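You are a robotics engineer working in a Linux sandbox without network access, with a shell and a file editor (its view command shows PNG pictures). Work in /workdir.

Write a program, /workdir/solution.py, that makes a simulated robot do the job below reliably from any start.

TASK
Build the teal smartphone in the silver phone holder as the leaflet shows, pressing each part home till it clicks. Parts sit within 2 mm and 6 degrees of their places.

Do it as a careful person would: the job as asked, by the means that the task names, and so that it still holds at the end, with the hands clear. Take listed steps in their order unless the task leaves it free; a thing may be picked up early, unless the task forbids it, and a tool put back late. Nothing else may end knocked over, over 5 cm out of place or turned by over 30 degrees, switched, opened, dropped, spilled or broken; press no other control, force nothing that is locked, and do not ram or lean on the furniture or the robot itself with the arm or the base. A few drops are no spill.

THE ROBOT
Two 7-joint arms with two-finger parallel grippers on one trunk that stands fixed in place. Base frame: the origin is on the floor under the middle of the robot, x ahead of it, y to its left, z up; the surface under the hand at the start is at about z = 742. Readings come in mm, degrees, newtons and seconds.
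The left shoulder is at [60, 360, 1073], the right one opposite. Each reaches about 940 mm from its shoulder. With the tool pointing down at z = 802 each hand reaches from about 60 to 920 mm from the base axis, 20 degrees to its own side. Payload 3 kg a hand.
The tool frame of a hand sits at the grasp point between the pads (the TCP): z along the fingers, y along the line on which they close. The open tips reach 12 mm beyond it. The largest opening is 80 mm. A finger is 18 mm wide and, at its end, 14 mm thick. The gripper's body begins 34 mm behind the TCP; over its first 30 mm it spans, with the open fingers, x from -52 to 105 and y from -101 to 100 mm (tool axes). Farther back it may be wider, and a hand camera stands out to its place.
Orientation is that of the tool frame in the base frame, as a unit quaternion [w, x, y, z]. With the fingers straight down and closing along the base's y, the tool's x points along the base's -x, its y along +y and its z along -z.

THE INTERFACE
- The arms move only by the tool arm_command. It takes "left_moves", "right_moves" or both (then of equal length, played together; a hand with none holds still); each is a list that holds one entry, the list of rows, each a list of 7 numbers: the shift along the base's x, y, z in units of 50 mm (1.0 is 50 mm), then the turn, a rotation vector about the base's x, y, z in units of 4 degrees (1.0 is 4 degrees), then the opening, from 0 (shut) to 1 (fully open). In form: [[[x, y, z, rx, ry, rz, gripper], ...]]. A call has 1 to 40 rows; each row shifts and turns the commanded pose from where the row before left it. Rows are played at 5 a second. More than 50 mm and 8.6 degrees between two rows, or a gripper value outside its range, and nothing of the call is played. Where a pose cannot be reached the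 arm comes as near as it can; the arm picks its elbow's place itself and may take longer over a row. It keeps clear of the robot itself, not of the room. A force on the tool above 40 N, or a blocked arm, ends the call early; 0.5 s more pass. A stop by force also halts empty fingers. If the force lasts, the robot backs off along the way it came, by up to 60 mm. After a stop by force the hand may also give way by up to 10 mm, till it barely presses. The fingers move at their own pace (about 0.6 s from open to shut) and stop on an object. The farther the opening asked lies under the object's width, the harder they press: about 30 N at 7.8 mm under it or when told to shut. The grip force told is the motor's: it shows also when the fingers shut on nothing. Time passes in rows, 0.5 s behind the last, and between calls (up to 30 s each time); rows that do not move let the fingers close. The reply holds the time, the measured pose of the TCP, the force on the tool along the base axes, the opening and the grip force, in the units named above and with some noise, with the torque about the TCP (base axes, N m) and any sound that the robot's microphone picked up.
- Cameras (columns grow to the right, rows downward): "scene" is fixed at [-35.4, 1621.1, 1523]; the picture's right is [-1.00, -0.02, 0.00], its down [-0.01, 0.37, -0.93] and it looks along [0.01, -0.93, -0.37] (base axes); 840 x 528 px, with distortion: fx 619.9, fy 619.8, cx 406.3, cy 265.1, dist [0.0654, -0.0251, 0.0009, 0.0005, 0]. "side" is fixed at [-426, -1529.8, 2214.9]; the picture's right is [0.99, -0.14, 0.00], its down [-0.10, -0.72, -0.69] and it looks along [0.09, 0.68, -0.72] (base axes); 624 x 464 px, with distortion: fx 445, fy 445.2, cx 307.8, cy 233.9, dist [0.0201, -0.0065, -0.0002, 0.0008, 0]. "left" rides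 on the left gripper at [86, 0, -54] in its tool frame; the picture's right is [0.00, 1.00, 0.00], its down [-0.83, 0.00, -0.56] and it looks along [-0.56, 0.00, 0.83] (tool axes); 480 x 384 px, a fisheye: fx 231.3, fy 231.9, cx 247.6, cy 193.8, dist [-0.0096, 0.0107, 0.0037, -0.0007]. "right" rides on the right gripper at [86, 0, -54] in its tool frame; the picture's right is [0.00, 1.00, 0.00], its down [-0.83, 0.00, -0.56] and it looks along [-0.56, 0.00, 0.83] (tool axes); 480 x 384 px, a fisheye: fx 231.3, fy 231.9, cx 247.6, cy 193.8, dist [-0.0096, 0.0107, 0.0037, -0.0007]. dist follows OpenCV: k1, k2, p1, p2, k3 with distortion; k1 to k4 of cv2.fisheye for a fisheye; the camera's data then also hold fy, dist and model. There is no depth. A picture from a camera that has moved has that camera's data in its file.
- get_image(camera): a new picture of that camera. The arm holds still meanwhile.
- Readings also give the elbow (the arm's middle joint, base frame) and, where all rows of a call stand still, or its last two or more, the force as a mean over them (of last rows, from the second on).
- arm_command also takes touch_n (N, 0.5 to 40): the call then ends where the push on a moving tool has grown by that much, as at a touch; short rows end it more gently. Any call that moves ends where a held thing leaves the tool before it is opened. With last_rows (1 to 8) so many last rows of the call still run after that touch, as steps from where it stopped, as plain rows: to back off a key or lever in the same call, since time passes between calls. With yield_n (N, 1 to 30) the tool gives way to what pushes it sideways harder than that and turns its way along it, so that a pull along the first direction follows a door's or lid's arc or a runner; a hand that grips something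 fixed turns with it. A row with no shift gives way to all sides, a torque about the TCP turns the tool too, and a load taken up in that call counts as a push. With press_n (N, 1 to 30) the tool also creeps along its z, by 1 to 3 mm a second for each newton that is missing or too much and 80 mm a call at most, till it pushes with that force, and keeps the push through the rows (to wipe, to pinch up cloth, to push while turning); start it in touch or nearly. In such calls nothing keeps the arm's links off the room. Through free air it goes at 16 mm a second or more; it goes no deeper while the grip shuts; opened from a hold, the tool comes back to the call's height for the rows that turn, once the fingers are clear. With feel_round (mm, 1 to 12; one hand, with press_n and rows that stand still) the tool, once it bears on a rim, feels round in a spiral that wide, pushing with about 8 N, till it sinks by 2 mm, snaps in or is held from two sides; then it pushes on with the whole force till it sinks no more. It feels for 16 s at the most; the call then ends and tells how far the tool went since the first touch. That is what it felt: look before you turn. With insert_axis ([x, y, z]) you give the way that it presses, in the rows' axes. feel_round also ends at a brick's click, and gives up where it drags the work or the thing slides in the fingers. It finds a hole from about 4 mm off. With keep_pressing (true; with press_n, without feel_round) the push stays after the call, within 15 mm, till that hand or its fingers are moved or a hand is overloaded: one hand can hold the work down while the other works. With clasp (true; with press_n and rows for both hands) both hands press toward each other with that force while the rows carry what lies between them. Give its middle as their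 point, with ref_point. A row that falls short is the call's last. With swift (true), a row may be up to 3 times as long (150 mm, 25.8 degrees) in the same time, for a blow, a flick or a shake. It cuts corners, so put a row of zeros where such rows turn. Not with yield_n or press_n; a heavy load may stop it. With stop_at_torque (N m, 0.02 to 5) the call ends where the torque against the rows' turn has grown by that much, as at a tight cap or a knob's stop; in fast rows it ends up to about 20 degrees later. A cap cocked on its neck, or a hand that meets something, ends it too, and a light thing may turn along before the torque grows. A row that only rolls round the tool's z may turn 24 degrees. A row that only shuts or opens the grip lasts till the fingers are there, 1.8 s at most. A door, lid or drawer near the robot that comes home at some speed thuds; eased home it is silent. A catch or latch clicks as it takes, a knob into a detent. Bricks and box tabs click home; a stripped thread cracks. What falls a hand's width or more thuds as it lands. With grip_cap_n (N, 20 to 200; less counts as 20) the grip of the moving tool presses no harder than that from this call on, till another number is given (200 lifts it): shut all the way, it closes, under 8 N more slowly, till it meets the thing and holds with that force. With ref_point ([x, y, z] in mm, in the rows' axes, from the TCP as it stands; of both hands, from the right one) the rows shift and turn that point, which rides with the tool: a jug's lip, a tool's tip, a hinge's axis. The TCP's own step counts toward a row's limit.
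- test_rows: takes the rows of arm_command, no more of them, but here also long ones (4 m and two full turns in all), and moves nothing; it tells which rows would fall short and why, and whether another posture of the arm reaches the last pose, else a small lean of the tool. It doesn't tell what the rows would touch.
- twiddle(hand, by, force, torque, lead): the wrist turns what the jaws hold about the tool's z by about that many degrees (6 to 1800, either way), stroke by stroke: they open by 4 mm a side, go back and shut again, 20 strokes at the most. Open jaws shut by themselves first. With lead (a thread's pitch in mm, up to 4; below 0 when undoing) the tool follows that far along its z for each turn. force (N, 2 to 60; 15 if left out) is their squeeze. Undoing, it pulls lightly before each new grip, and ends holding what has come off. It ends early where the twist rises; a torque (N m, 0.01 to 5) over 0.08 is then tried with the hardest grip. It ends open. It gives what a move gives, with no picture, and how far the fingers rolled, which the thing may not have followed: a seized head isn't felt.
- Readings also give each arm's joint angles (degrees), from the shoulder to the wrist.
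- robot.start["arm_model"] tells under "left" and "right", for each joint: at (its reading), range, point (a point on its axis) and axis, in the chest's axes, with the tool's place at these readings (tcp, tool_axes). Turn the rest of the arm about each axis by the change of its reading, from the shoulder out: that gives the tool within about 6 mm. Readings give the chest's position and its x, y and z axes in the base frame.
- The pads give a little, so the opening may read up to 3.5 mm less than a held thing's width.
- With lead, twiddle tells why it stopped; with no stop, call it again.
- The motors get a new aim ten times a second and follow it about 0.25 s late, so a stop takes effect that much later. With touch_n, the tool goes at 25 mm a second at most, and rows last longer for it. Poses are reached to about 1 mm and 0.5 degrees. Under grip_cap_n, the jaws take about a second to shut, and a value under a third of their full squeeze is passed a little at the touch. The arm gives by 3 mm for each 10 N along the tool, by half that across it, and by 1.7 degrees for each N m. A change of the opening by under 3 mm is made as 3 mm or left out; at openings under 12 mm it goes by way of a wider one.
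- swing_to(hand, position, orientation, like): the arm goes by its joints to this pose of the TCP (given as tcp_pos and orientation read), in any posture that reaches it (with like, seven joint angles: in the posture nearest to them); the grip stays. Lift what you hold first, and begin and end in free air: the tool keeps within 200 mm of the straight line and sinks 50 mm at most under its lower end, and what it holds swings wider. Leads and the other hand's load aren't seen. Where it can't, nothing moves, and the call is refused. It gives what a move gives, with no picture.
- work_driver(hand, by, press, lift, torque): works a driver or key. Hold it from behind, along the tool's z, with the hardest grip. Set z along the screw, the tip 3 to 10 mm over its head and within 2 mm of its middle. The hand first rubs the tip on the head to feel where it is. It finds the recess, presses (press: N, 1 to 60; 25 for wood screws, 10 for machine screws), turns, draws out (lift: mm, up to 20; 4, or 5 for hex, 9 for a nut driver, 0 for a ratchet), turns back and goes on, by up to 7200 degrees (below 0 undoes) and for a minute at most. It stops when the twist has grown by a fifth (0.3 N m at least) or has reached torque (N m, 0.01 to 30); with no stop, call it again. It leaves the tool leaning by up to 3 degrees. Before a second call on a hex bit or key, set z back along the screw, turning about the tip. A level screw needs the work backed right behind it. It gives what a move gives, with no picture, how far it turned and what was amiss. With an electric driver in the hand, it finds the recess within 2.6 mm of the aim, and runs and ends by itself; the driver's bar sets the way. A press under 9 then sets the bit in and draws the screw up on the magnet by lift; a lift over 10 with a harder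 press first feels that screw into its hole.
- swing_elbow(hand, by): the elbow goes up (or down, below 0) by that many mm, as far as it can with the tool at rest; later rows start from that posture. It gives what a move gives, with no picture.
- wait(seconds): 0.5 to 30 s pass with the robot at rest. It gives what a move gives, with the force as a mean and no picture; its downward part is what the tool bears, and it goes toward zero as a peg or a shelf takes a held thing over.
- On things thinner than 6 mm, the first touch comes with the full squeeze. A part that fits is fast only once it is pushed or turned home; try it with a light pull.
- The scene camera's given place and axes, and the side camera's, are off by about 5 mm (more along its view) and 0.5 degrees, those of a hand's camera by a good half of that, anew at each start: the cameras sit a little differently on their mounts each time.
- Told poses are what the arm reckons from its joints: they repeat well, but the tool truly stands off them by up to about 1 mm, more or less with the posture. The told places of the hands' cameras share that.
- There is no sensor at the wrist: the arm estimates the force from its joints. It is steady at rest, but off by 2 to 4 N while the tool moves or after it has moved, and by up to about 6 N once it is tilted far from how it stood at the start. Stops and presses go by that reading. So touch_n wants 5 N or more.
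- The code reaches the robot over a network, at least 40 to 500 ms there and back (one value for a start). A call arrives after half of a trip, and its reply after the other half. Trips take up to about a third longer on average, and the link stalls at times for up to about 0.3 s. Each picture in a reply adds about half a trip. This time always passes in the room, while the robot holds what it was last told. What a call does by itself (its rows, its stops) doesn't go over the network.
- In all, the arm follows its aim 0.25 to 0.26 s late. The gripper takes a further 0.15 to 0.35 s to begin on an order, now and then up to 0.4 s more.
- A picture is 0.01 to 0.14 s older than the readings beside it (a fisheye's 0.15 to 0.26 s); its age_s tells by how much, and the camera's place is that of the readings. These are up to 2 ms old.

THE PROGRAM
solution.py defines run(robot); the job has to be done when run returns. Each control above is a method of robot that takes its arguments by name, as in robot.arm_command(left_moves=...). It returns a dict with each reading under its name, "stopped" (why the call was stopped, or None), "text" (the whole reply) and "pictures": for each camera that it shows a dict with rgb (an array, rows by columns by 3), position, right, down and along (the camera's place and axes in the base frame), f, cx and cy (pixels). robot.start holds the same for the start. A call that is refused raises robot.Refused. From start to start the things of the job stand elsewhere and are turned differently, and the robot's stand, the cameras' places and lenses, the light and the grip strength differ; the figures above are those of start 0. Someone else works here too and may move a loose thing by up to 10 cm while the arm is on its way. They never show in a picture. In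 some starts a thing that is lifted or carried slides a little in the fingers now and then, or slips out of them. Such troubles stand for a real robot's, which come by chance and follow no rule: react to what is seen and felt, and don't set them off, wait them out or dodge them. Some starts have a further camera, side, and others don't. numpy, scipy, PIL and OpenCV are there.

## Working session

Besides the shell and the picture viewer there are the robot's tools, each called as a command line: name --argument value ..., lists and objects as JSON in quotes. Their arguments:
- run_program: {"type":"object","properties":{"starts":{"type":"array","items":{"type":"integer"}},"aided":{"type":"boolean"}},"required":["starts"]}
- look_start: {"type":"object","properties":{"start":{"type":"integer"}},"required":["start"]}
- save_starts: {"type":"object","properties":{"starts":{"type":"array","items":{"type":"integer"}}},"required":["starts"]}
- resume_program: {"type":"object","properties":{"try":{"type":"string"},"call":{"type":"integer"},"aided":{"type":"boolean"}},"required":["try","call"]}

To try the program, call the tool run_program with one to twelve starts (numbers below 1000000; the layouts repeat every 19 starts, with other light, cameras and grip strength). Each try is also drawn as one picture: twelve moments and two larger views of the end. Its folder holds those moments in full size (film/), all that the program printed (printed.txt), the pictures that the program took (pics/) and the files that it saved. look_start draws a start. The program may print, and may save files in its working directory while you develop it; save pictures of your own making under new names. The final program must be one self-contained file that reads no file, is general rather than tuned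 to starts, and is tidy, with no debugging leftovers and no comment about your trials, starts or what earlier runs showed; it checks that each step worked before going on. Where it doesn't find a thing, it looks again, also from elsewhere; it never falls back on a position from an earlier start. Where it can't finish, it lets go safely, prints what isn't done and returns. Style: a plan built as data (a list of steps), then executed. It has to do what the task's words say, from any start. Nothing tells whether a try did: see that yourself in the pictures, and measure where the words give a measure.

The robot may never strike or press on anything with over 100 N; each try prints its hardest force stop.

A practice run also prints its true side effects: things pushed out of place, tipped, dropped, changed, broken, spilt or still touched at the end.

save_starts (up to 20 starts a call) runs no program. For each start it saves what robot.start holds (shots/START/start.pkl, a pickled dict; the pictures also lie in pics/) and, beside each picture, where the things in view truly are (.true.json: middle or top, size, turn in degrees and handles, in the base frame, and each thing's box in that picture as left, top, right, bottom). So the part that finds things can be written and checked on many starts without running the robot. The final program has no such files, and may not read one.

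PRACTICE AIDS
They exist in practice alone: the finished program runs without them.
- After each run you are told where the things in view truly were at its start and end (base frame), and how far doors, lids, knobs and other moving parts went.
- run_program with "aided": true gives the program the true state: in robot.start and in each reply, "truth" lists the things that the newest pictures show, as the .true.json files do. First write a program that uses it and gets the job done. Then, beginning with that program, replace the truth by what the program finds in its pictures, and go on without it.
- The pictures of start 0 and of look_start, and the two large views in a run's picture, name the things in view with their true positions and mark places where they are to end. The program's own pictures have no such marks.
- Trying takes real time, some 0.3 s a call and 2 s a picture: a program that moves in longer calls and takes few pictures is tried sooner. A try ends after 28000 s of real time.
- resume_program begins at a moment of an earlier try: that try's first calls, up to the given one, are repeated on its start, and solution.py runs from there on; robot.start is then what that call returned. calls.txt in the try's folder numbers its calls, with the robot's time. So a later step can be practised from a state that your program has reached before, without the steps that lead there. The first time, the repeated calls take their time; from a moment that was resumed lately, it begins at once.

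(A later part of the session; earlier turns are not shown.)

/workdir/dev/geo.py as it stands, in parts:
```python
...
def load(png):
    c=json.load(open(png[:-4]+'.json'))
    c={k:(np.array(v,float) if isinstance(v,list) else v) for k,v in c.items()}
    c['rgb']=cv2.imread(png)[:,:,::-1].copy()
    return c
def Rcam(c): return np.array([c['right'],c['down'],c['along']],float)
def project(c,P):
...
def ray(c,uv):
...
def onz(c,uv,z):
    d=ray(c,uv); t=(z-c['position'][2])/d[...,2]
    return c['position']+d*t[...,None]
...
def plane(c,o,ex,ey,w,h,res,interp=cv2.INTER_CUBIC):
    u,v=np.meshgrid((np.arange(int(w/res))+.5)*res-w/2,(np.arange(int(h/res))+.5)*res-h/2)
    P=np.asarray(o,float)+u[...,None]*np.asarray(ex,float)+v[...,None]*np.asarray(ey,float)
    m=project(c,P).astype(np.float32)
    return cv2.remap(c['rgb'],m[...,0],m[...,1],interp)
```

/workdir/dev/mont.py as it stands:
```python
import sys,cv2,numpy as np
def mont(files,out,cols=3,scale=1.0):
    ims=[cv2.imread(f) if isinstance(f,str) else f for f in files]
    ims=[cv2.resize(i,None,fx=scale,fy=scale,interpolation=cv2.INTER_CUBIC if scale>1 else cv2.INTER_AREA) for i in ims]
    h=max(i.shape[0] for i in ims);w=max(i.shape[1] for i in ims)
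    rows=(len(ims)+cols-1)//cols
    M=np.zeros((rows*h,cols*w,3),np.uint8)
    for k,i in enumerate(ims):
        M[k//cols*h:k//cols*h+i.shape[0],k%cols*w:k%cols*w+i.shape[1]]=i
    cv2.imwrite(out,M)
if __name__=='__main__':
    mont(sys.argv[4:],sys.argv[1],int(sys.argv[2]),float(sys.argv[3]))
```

```bash
cd /workdir; ls runs/006_start0; cd dev; python3 - <<'E'
from geo import *
from mont import mont
L=pickle.load(open('../runs/006_start0/log.pkl','rb'))
print([(i,c['tag']) for i,c in enumerate(L)])
mont([L[i]['rgb'][:,:,::-1] for i in (1,5,8,12,13,15,21,26,31,35,38,40)],'../v/a.png',4,1)
E
```

```text
calls.txt
film
film.png
log.pkl
pics
printed.txt
solution.py
[(0, 'bat'), (1, 'bat'), (2, 'bat'), (3, 'main'), (4, 'main'), (5, 'main'), (6, 'main'), (7, 'chg'), (8, 'chg'), (9, 'chg'), (10, 'chg'), (11, 'chg'), (12, 'chg'), (13, 'cover'), (14, 'cover'), (15, 'cover'), (16, 'cover'), (17, 'cover'), (18, 'cover'), (19, 'frame'), (20, 'frame'), (21, 'frame'), (22, 'frame'), (23, 'frame'), (24, 'frame'), (25, 'frame'), (26, 'hold'), (27, 'hold'), (28, 'hold'), (29, 'hold'), (30, 'hold'), (31, 'hold'), (32, 'hold'), (33, 'hold'), (34, 'hold'), (35, 'hold'), (36, 'hold'), (37, 'hold'), (38, 'hold'), (39, 'hold'), (40, 'hold'), (41, 'port'), (42, 'port'), (43, 'port'), (44, 'cap'), (45, 'cap'), (46, 'cap'), (47, 'wide'), (48, 'wide'), (49, 'wide'), (50, 'zoom'), (51, 'zoom'), (52, 'zoom'), (53, 'ear'), (54, 'ear'), (55, 'ear'), (56, 'mcam'), (57, 'mcam'), (58, 'mcam'), (59, 'fp'), (60, 'fp'), (61, 'fp'), (62, 'radio'), (63, 'radio'), (64, 'radio'), (65, 'vib'), (66, 'vib'), (67, 'vib'), (68, 'proc'), (69, 'proc'), (70, 'proc'), (71, 'spk'), (72, 'spk'), (73, 'spk')]
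```

View /workdir/v/a.png

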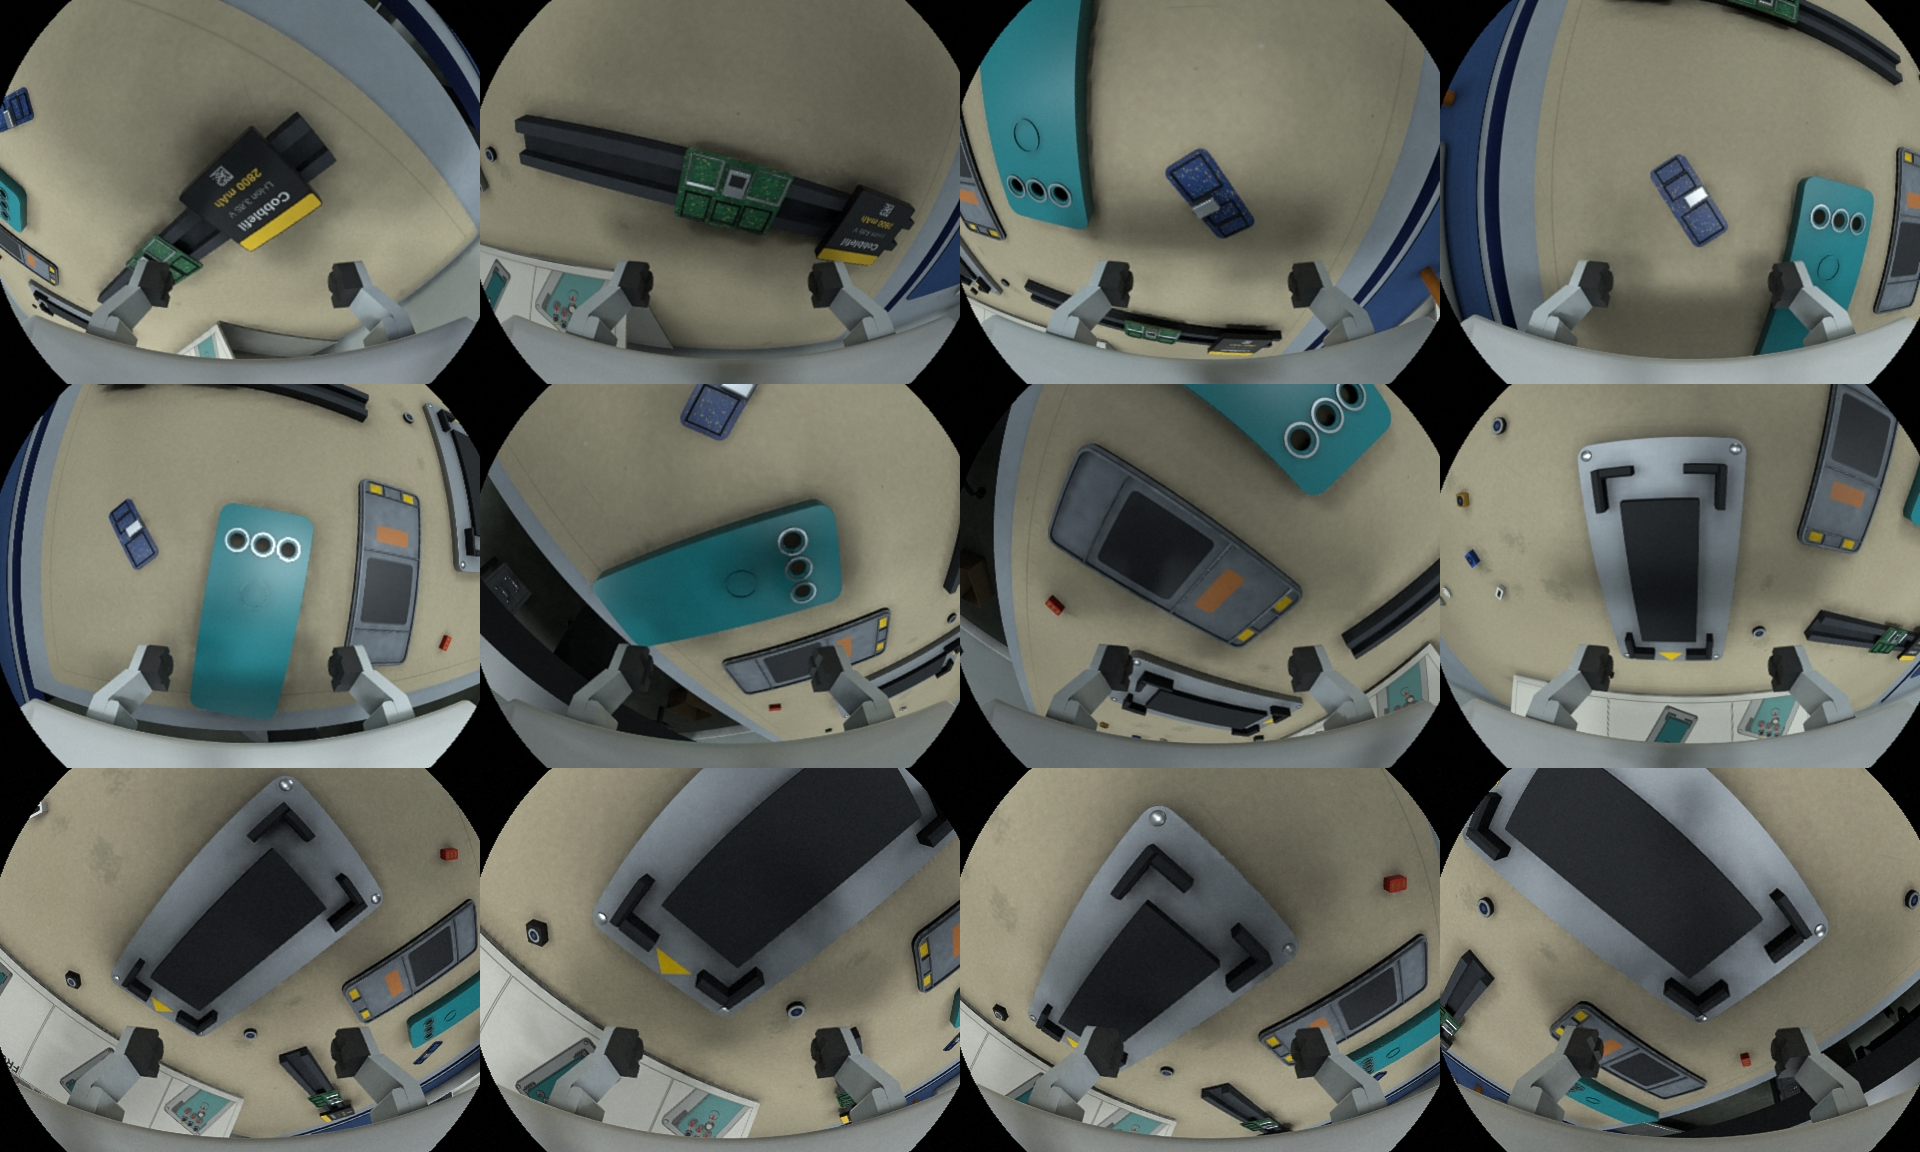

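```bash
cd /workdir/dev; cat > ba.py <<'E'
from geo import *
from scipy.optimize import least_squares
from scipy.spatial.transform import Rotation as Rot
import sys
def corr(c,x):
    c=dict(c); R=Rcam(c); c['position']=c['position']+x[:3]@R
    R2=Rot.from_rotvec(np.radians(x[3:6])).as_matrix()@R
    c['right'],c['down'],c['along']=R2; return c
def feats(c,z=747):
    o=onz(c,np.array([240.,150]),z); o[:2]=np.round(o[:2])
    im=plane(c,o,[1,0,0],[0,-1,0],260,260,.4)
    g=cv2.cvtColor(im,cv2.COLOR_RGB2GRAY)
    kp,de=cv2.SIFT_create(contrastThreshold=.015).detectAndCompute(g,None)
    P=np.array([[o[0]+(k.pt[0]+.25)*.4-130,o[1]-((k.pt[1]+.25)*.4-130),z] for k in kp])
    uv=project(c,P); sz=np.array([k.size for k in kp])
    ok=(uv[:,1]<250)&(uv[:,1]>10)&(np.hypot(uv[:,0]-247,uv[:,1]-193)<215)&(sz<22)
    return P[ok],uv[ok],de[ok]
def run(L):
    F=[feats(c) for c in L]; M=[]
    for i in range(len(L)):
        for j in range(i):
            D=np.linalg.norm(F[i][0][:,None]-F[j][0][None],axis=2); E=np.linalg.norm(F[i][2][:,None]-F[j][2][None],axis=2)+1e3*(D>14)
            if not E.size: continue
            a=np.argmin(E,1); ok=(E[np.arange(len(a)),a]<170)&(np.argmin(E,0)[a]==np.arange(len(a)))
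            if ok.sum()>3: M.append((i,j,F[i][1][ok],F[j][1][a[ok]]))
    def res(x):
        C=[corr(c,x) for c in L]; out=[]
        for i,j,u,v in M:
            a,b=ray(C[i],u),ray(C[j],v); n=np.cross(a,b); n/=np.linalg.norm(n,axis=1,keepdims=True)
            out.append(n@(C[i]['position']-C[j]['position']))
        return np.concatenate(out+[x[:3]*.1,x[3:]])
    r=least_squares(res,np.zeros(6),loss='cauchy',f_scale=.3)
    print(len(r.fun),np.median(abs(res(np.zeros(6)))),np.median(abs(r.fun)),r.x.round(2),np.sqrt(np.diag(np.linalg.inv(r.jac.T@r.jac))).round(3)*.3)
    return r.x
if __name__=='__main__':
    L=pickle.load(open('../runs/006_start0/log.pkl','rb'))
    X={h:run([c for c in L if c['hand']==h]) for h in('left','right')}
    pickle.dump([corr(c,X[c['hand']]) for c in L],open('cal6.pkl','wb'))
E
time python3 ba.py
cat > grid.py <<'E'
from geo import *
def top(c,p,yaw,w,h,res,gain=1.5,step=5):
    a=np.radians(yaw); ex=np.array([np.cos(a),np.sin(a),0]); ey=np.array([np.sin(a),-np.cos(a),0])
    if isinstance(c,list): im=np.mean([plane(k,p,ex,ey,w,h,res,cv2.INTER_LANCZOS4) for k in c],0)
    else: im=plane(c,p,ex,ey,w,h,res,cv2.INTER_LANCZOS4)
    im=np.clip((im[:,:,::-1]/255.)**.7*255*gain*.8,0,255).astype(np.uint8).copy()
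    if step:
      for x in range(-int(w/2//step)*step,int(w/2)+1,step):
        X=int((x+w/2)/res); cv2.line(im,(X,0),(X,8),(0,0,255),1)
        if x%(2*step)==0: cv2.putText(im,str(x),(X-8,20),0,.4,(0,0,255),1)
        for y in range(-int(h/2//step)*step,int(h/2)+1,step):
            Y=int((h/2-y)/res); cv2.circle(im,(X,Y),1,(0,0,255),-1)
            if x==0 and y%(2*step)==0: cv2.putText(im,str(y),(2,Y+4),0,.4,(0,0,255),1)
    return im
E
python3 - <<'E'
from grid import *
from mont import mont
L=pickle.load(open('cal6.pkl','rb'))
mont([top([L[i] for i in (29,30,31,32,33)],[633,-62,z],-90,110,200,.2) for z in (750,753,760)],'../v/a.png',3,1)
E
```

```text
2827 3.0742532242131007 1.1447700531538605 [-0.88 -4.75 -3.01  0.26  0.34  0.4 ] [0.0648 0.1284 0.0984 0.0474 0.0264 0.0144]
3055 2.4692175298183887 2.067030803991095 [ 1.18  0.72  4.1  -0.04  0.36 -0.11] [0.0591 1.3341 1.9638 0.0465 0.0258 0.0177]
real	0m44.897s
user	0m38.040s
sys	0m10.837s
```

View /workdir/v/a.png

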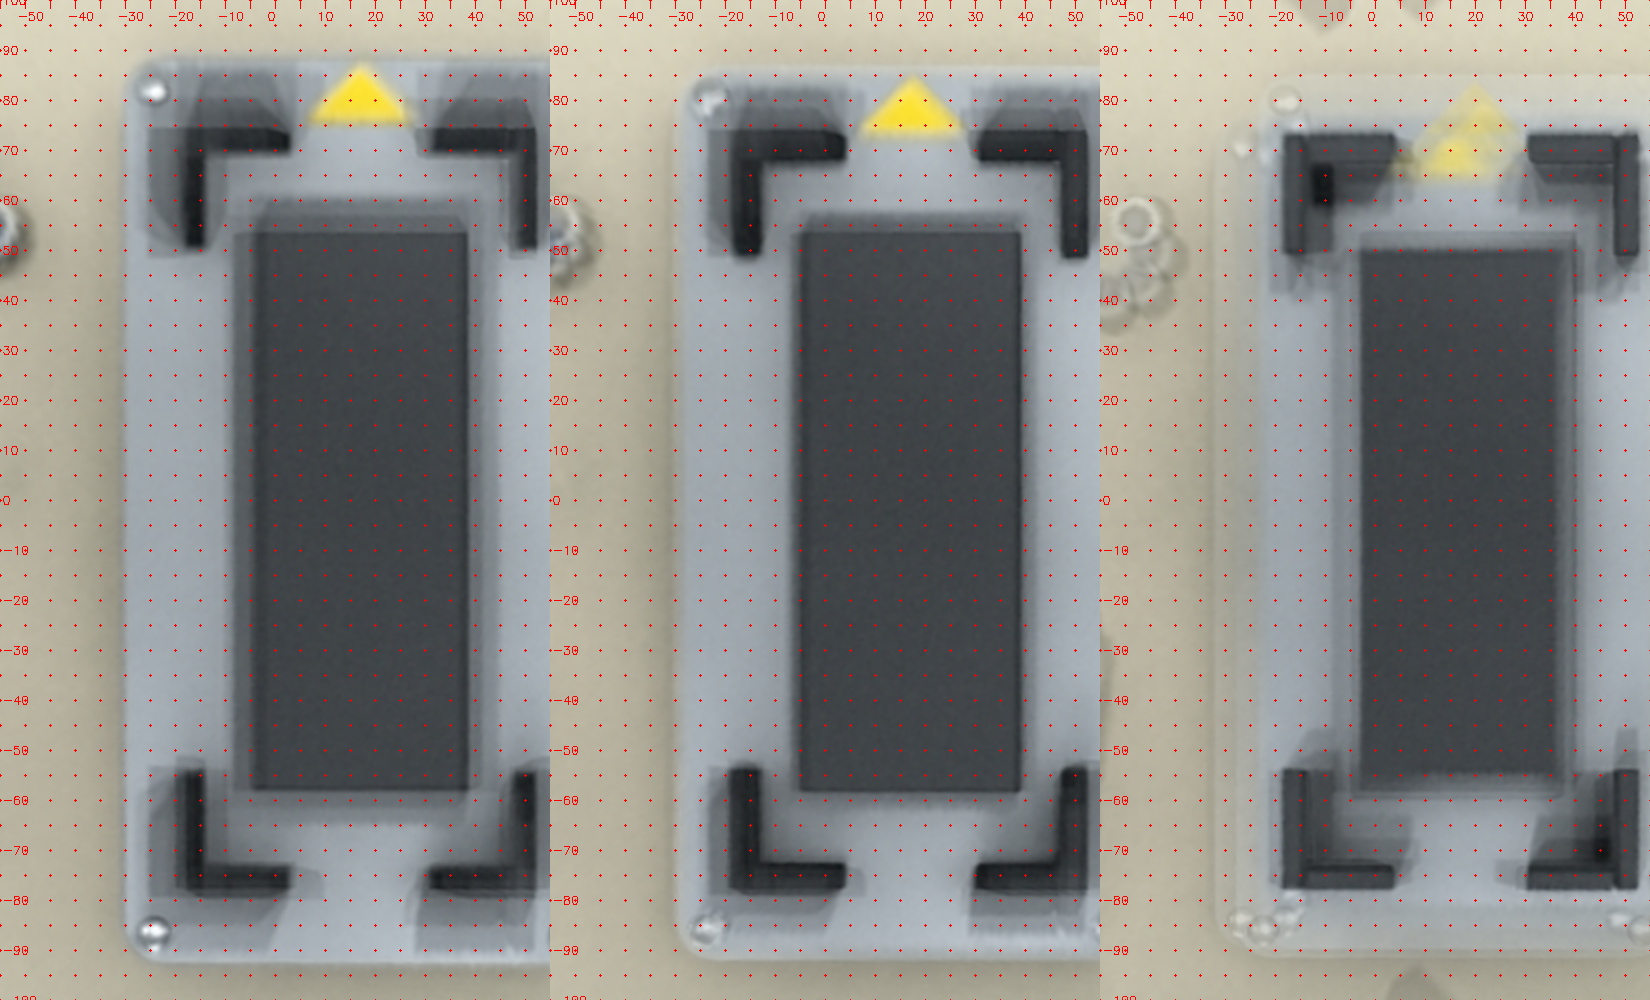

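```bash
cd /workdir/dev; python3 - <<'E'
from grid import *
from mont import mont
L=pickle.load(open('cal6.pkl','rb'))
P=[(41,(477,-24,748),63),(44,(511,-189,746),0),(47,(555,-247,748),-16),(50,(609,-263,749),-68),(53,(647,-242,748),136),(56,(757,-155,749),26),(59,(652,-357,746),-26),(62,(669,-393,746),-179),(65,(531,-307,747),-51),(68,(515,-375,746),-106),(71,(467,-417,748),-18)]
for i,p,y in P: print([(t['name'],t['centre'],t['yaw']) for t in L[i]['truth'] if np.hypot(*(np.array(t['centre'])-p)[:2])<8])
ims=[top(L[i+k],p,y,28,28,.09,1.4) for i,p,y in P for k in range(3)]
mont(ims[:18],'../v/a.png',6,1)
mont(ims[18:],'../v/b.png',6,1)
E
```

```text
[]
[('lens cap', [511.0, -189.0, 744.0], -142.0)]
[('wide camera', [555.0, -247.0, 745.0], -16.0)]
[('zoom camera', [609.0, -263.0, 745.0], -68.0)]
[('earpiece', [647.0, -242.0, 745.0], 136.0)]
[('main camera', [757.0, -155.0, 745.0], 26.0)]
[]
[('radio shield', [669.0, -393.0, 744.0], -179.0)]
[('vibration unit', [531.0, -307.0, 744.0], -51.0)]
[('processor shield', [515.0, -375.0, 744.0], -106.0)]
[('loudspeaker', [467.0, -417.0, 745.0], -18.0)]
```

View /workdir/v/a.png

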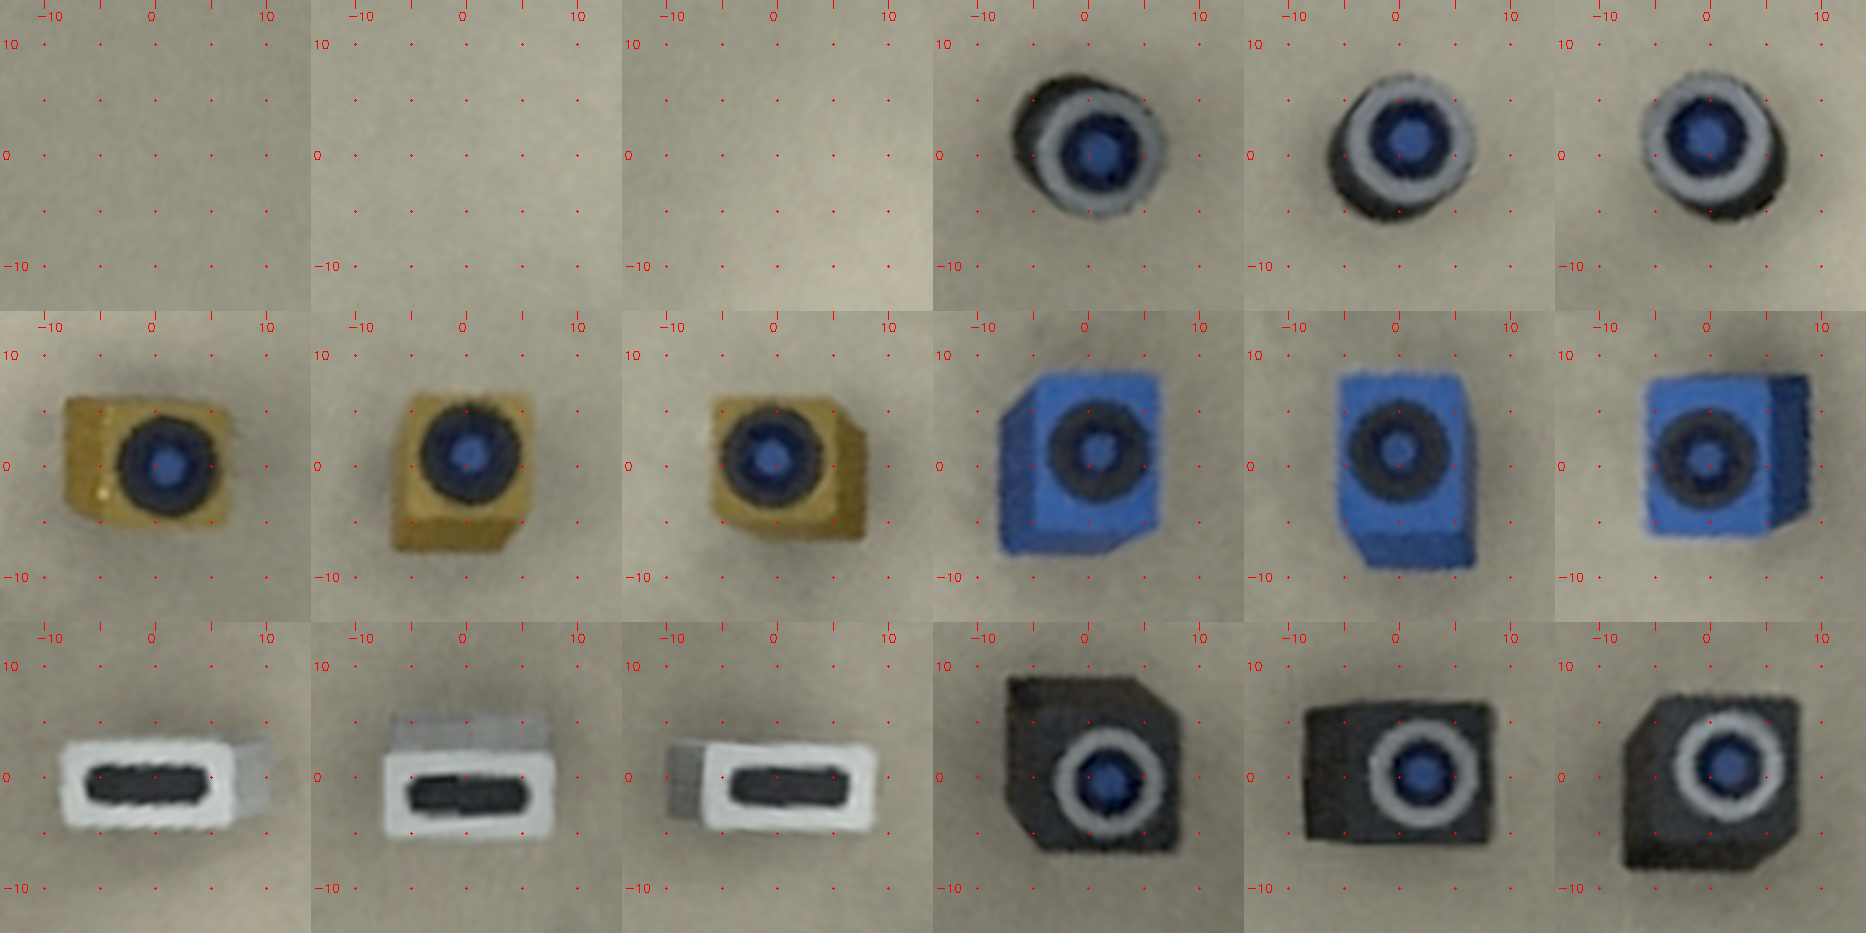

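View /workdir/v/b.png

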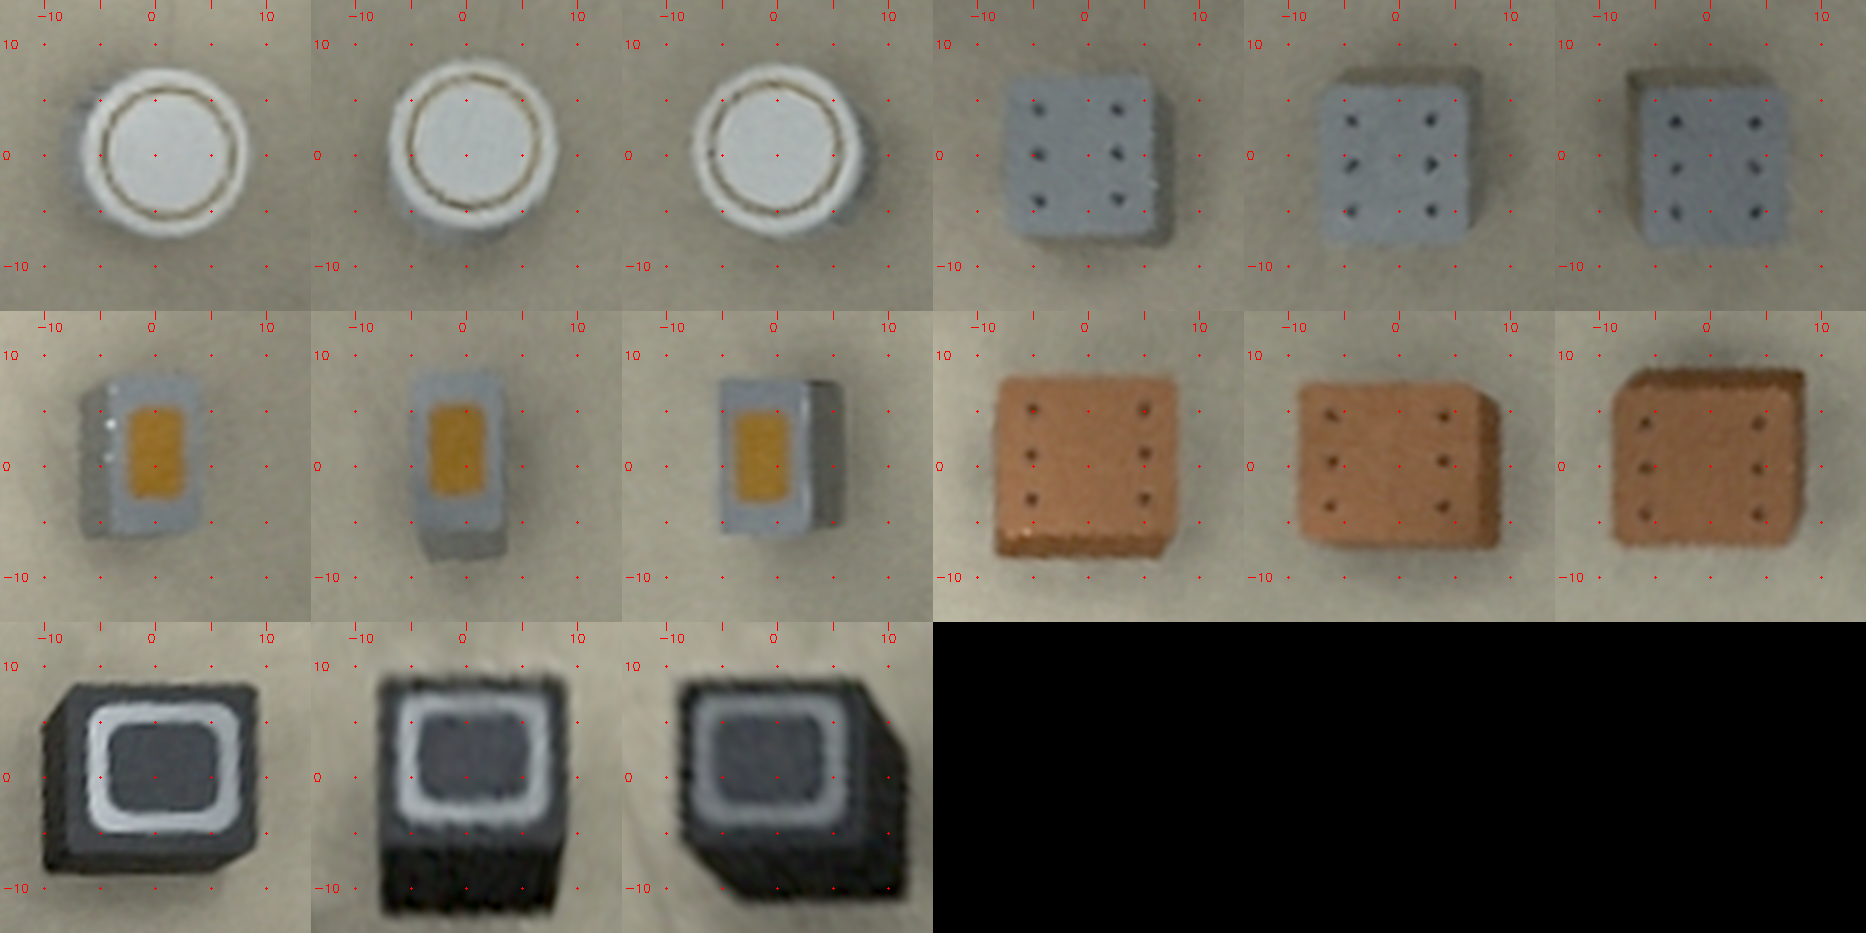

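```bash
cd /workdir/dev; python3 - <<'E'
from grid import *
from mont import mont
L=pickle.load(open('cal6.pkl','rb'))
ims=[top(L[i],(718,179,756),-106,64,52,.11,1.7) for i in (3,4,5)]+[top(L[i],(718,179,756),-106,64,52,.11,1.7) for i in (6,)]+[top(L[i],(743,265,759),-106,64,62,.11,1.7) for i in (1,)]+[top(L[i],(566,235,745),33,64,52,.11,1.7) for i in (7,9,11,12)]
mont(ims,'../v/a.png',3,1)
ims=[top([L[i] for i in ii],(537,46,747),-97,72,152,.13,1.7) for ii in ((20,),(24,))]+[top([L[i] for i in ii],(508,150,753),-100,72,152,.13,1.4) for ii in ((14,),)]
mont(ims,'../v/b.png',3,1)
E
```

```text
(no output)
```

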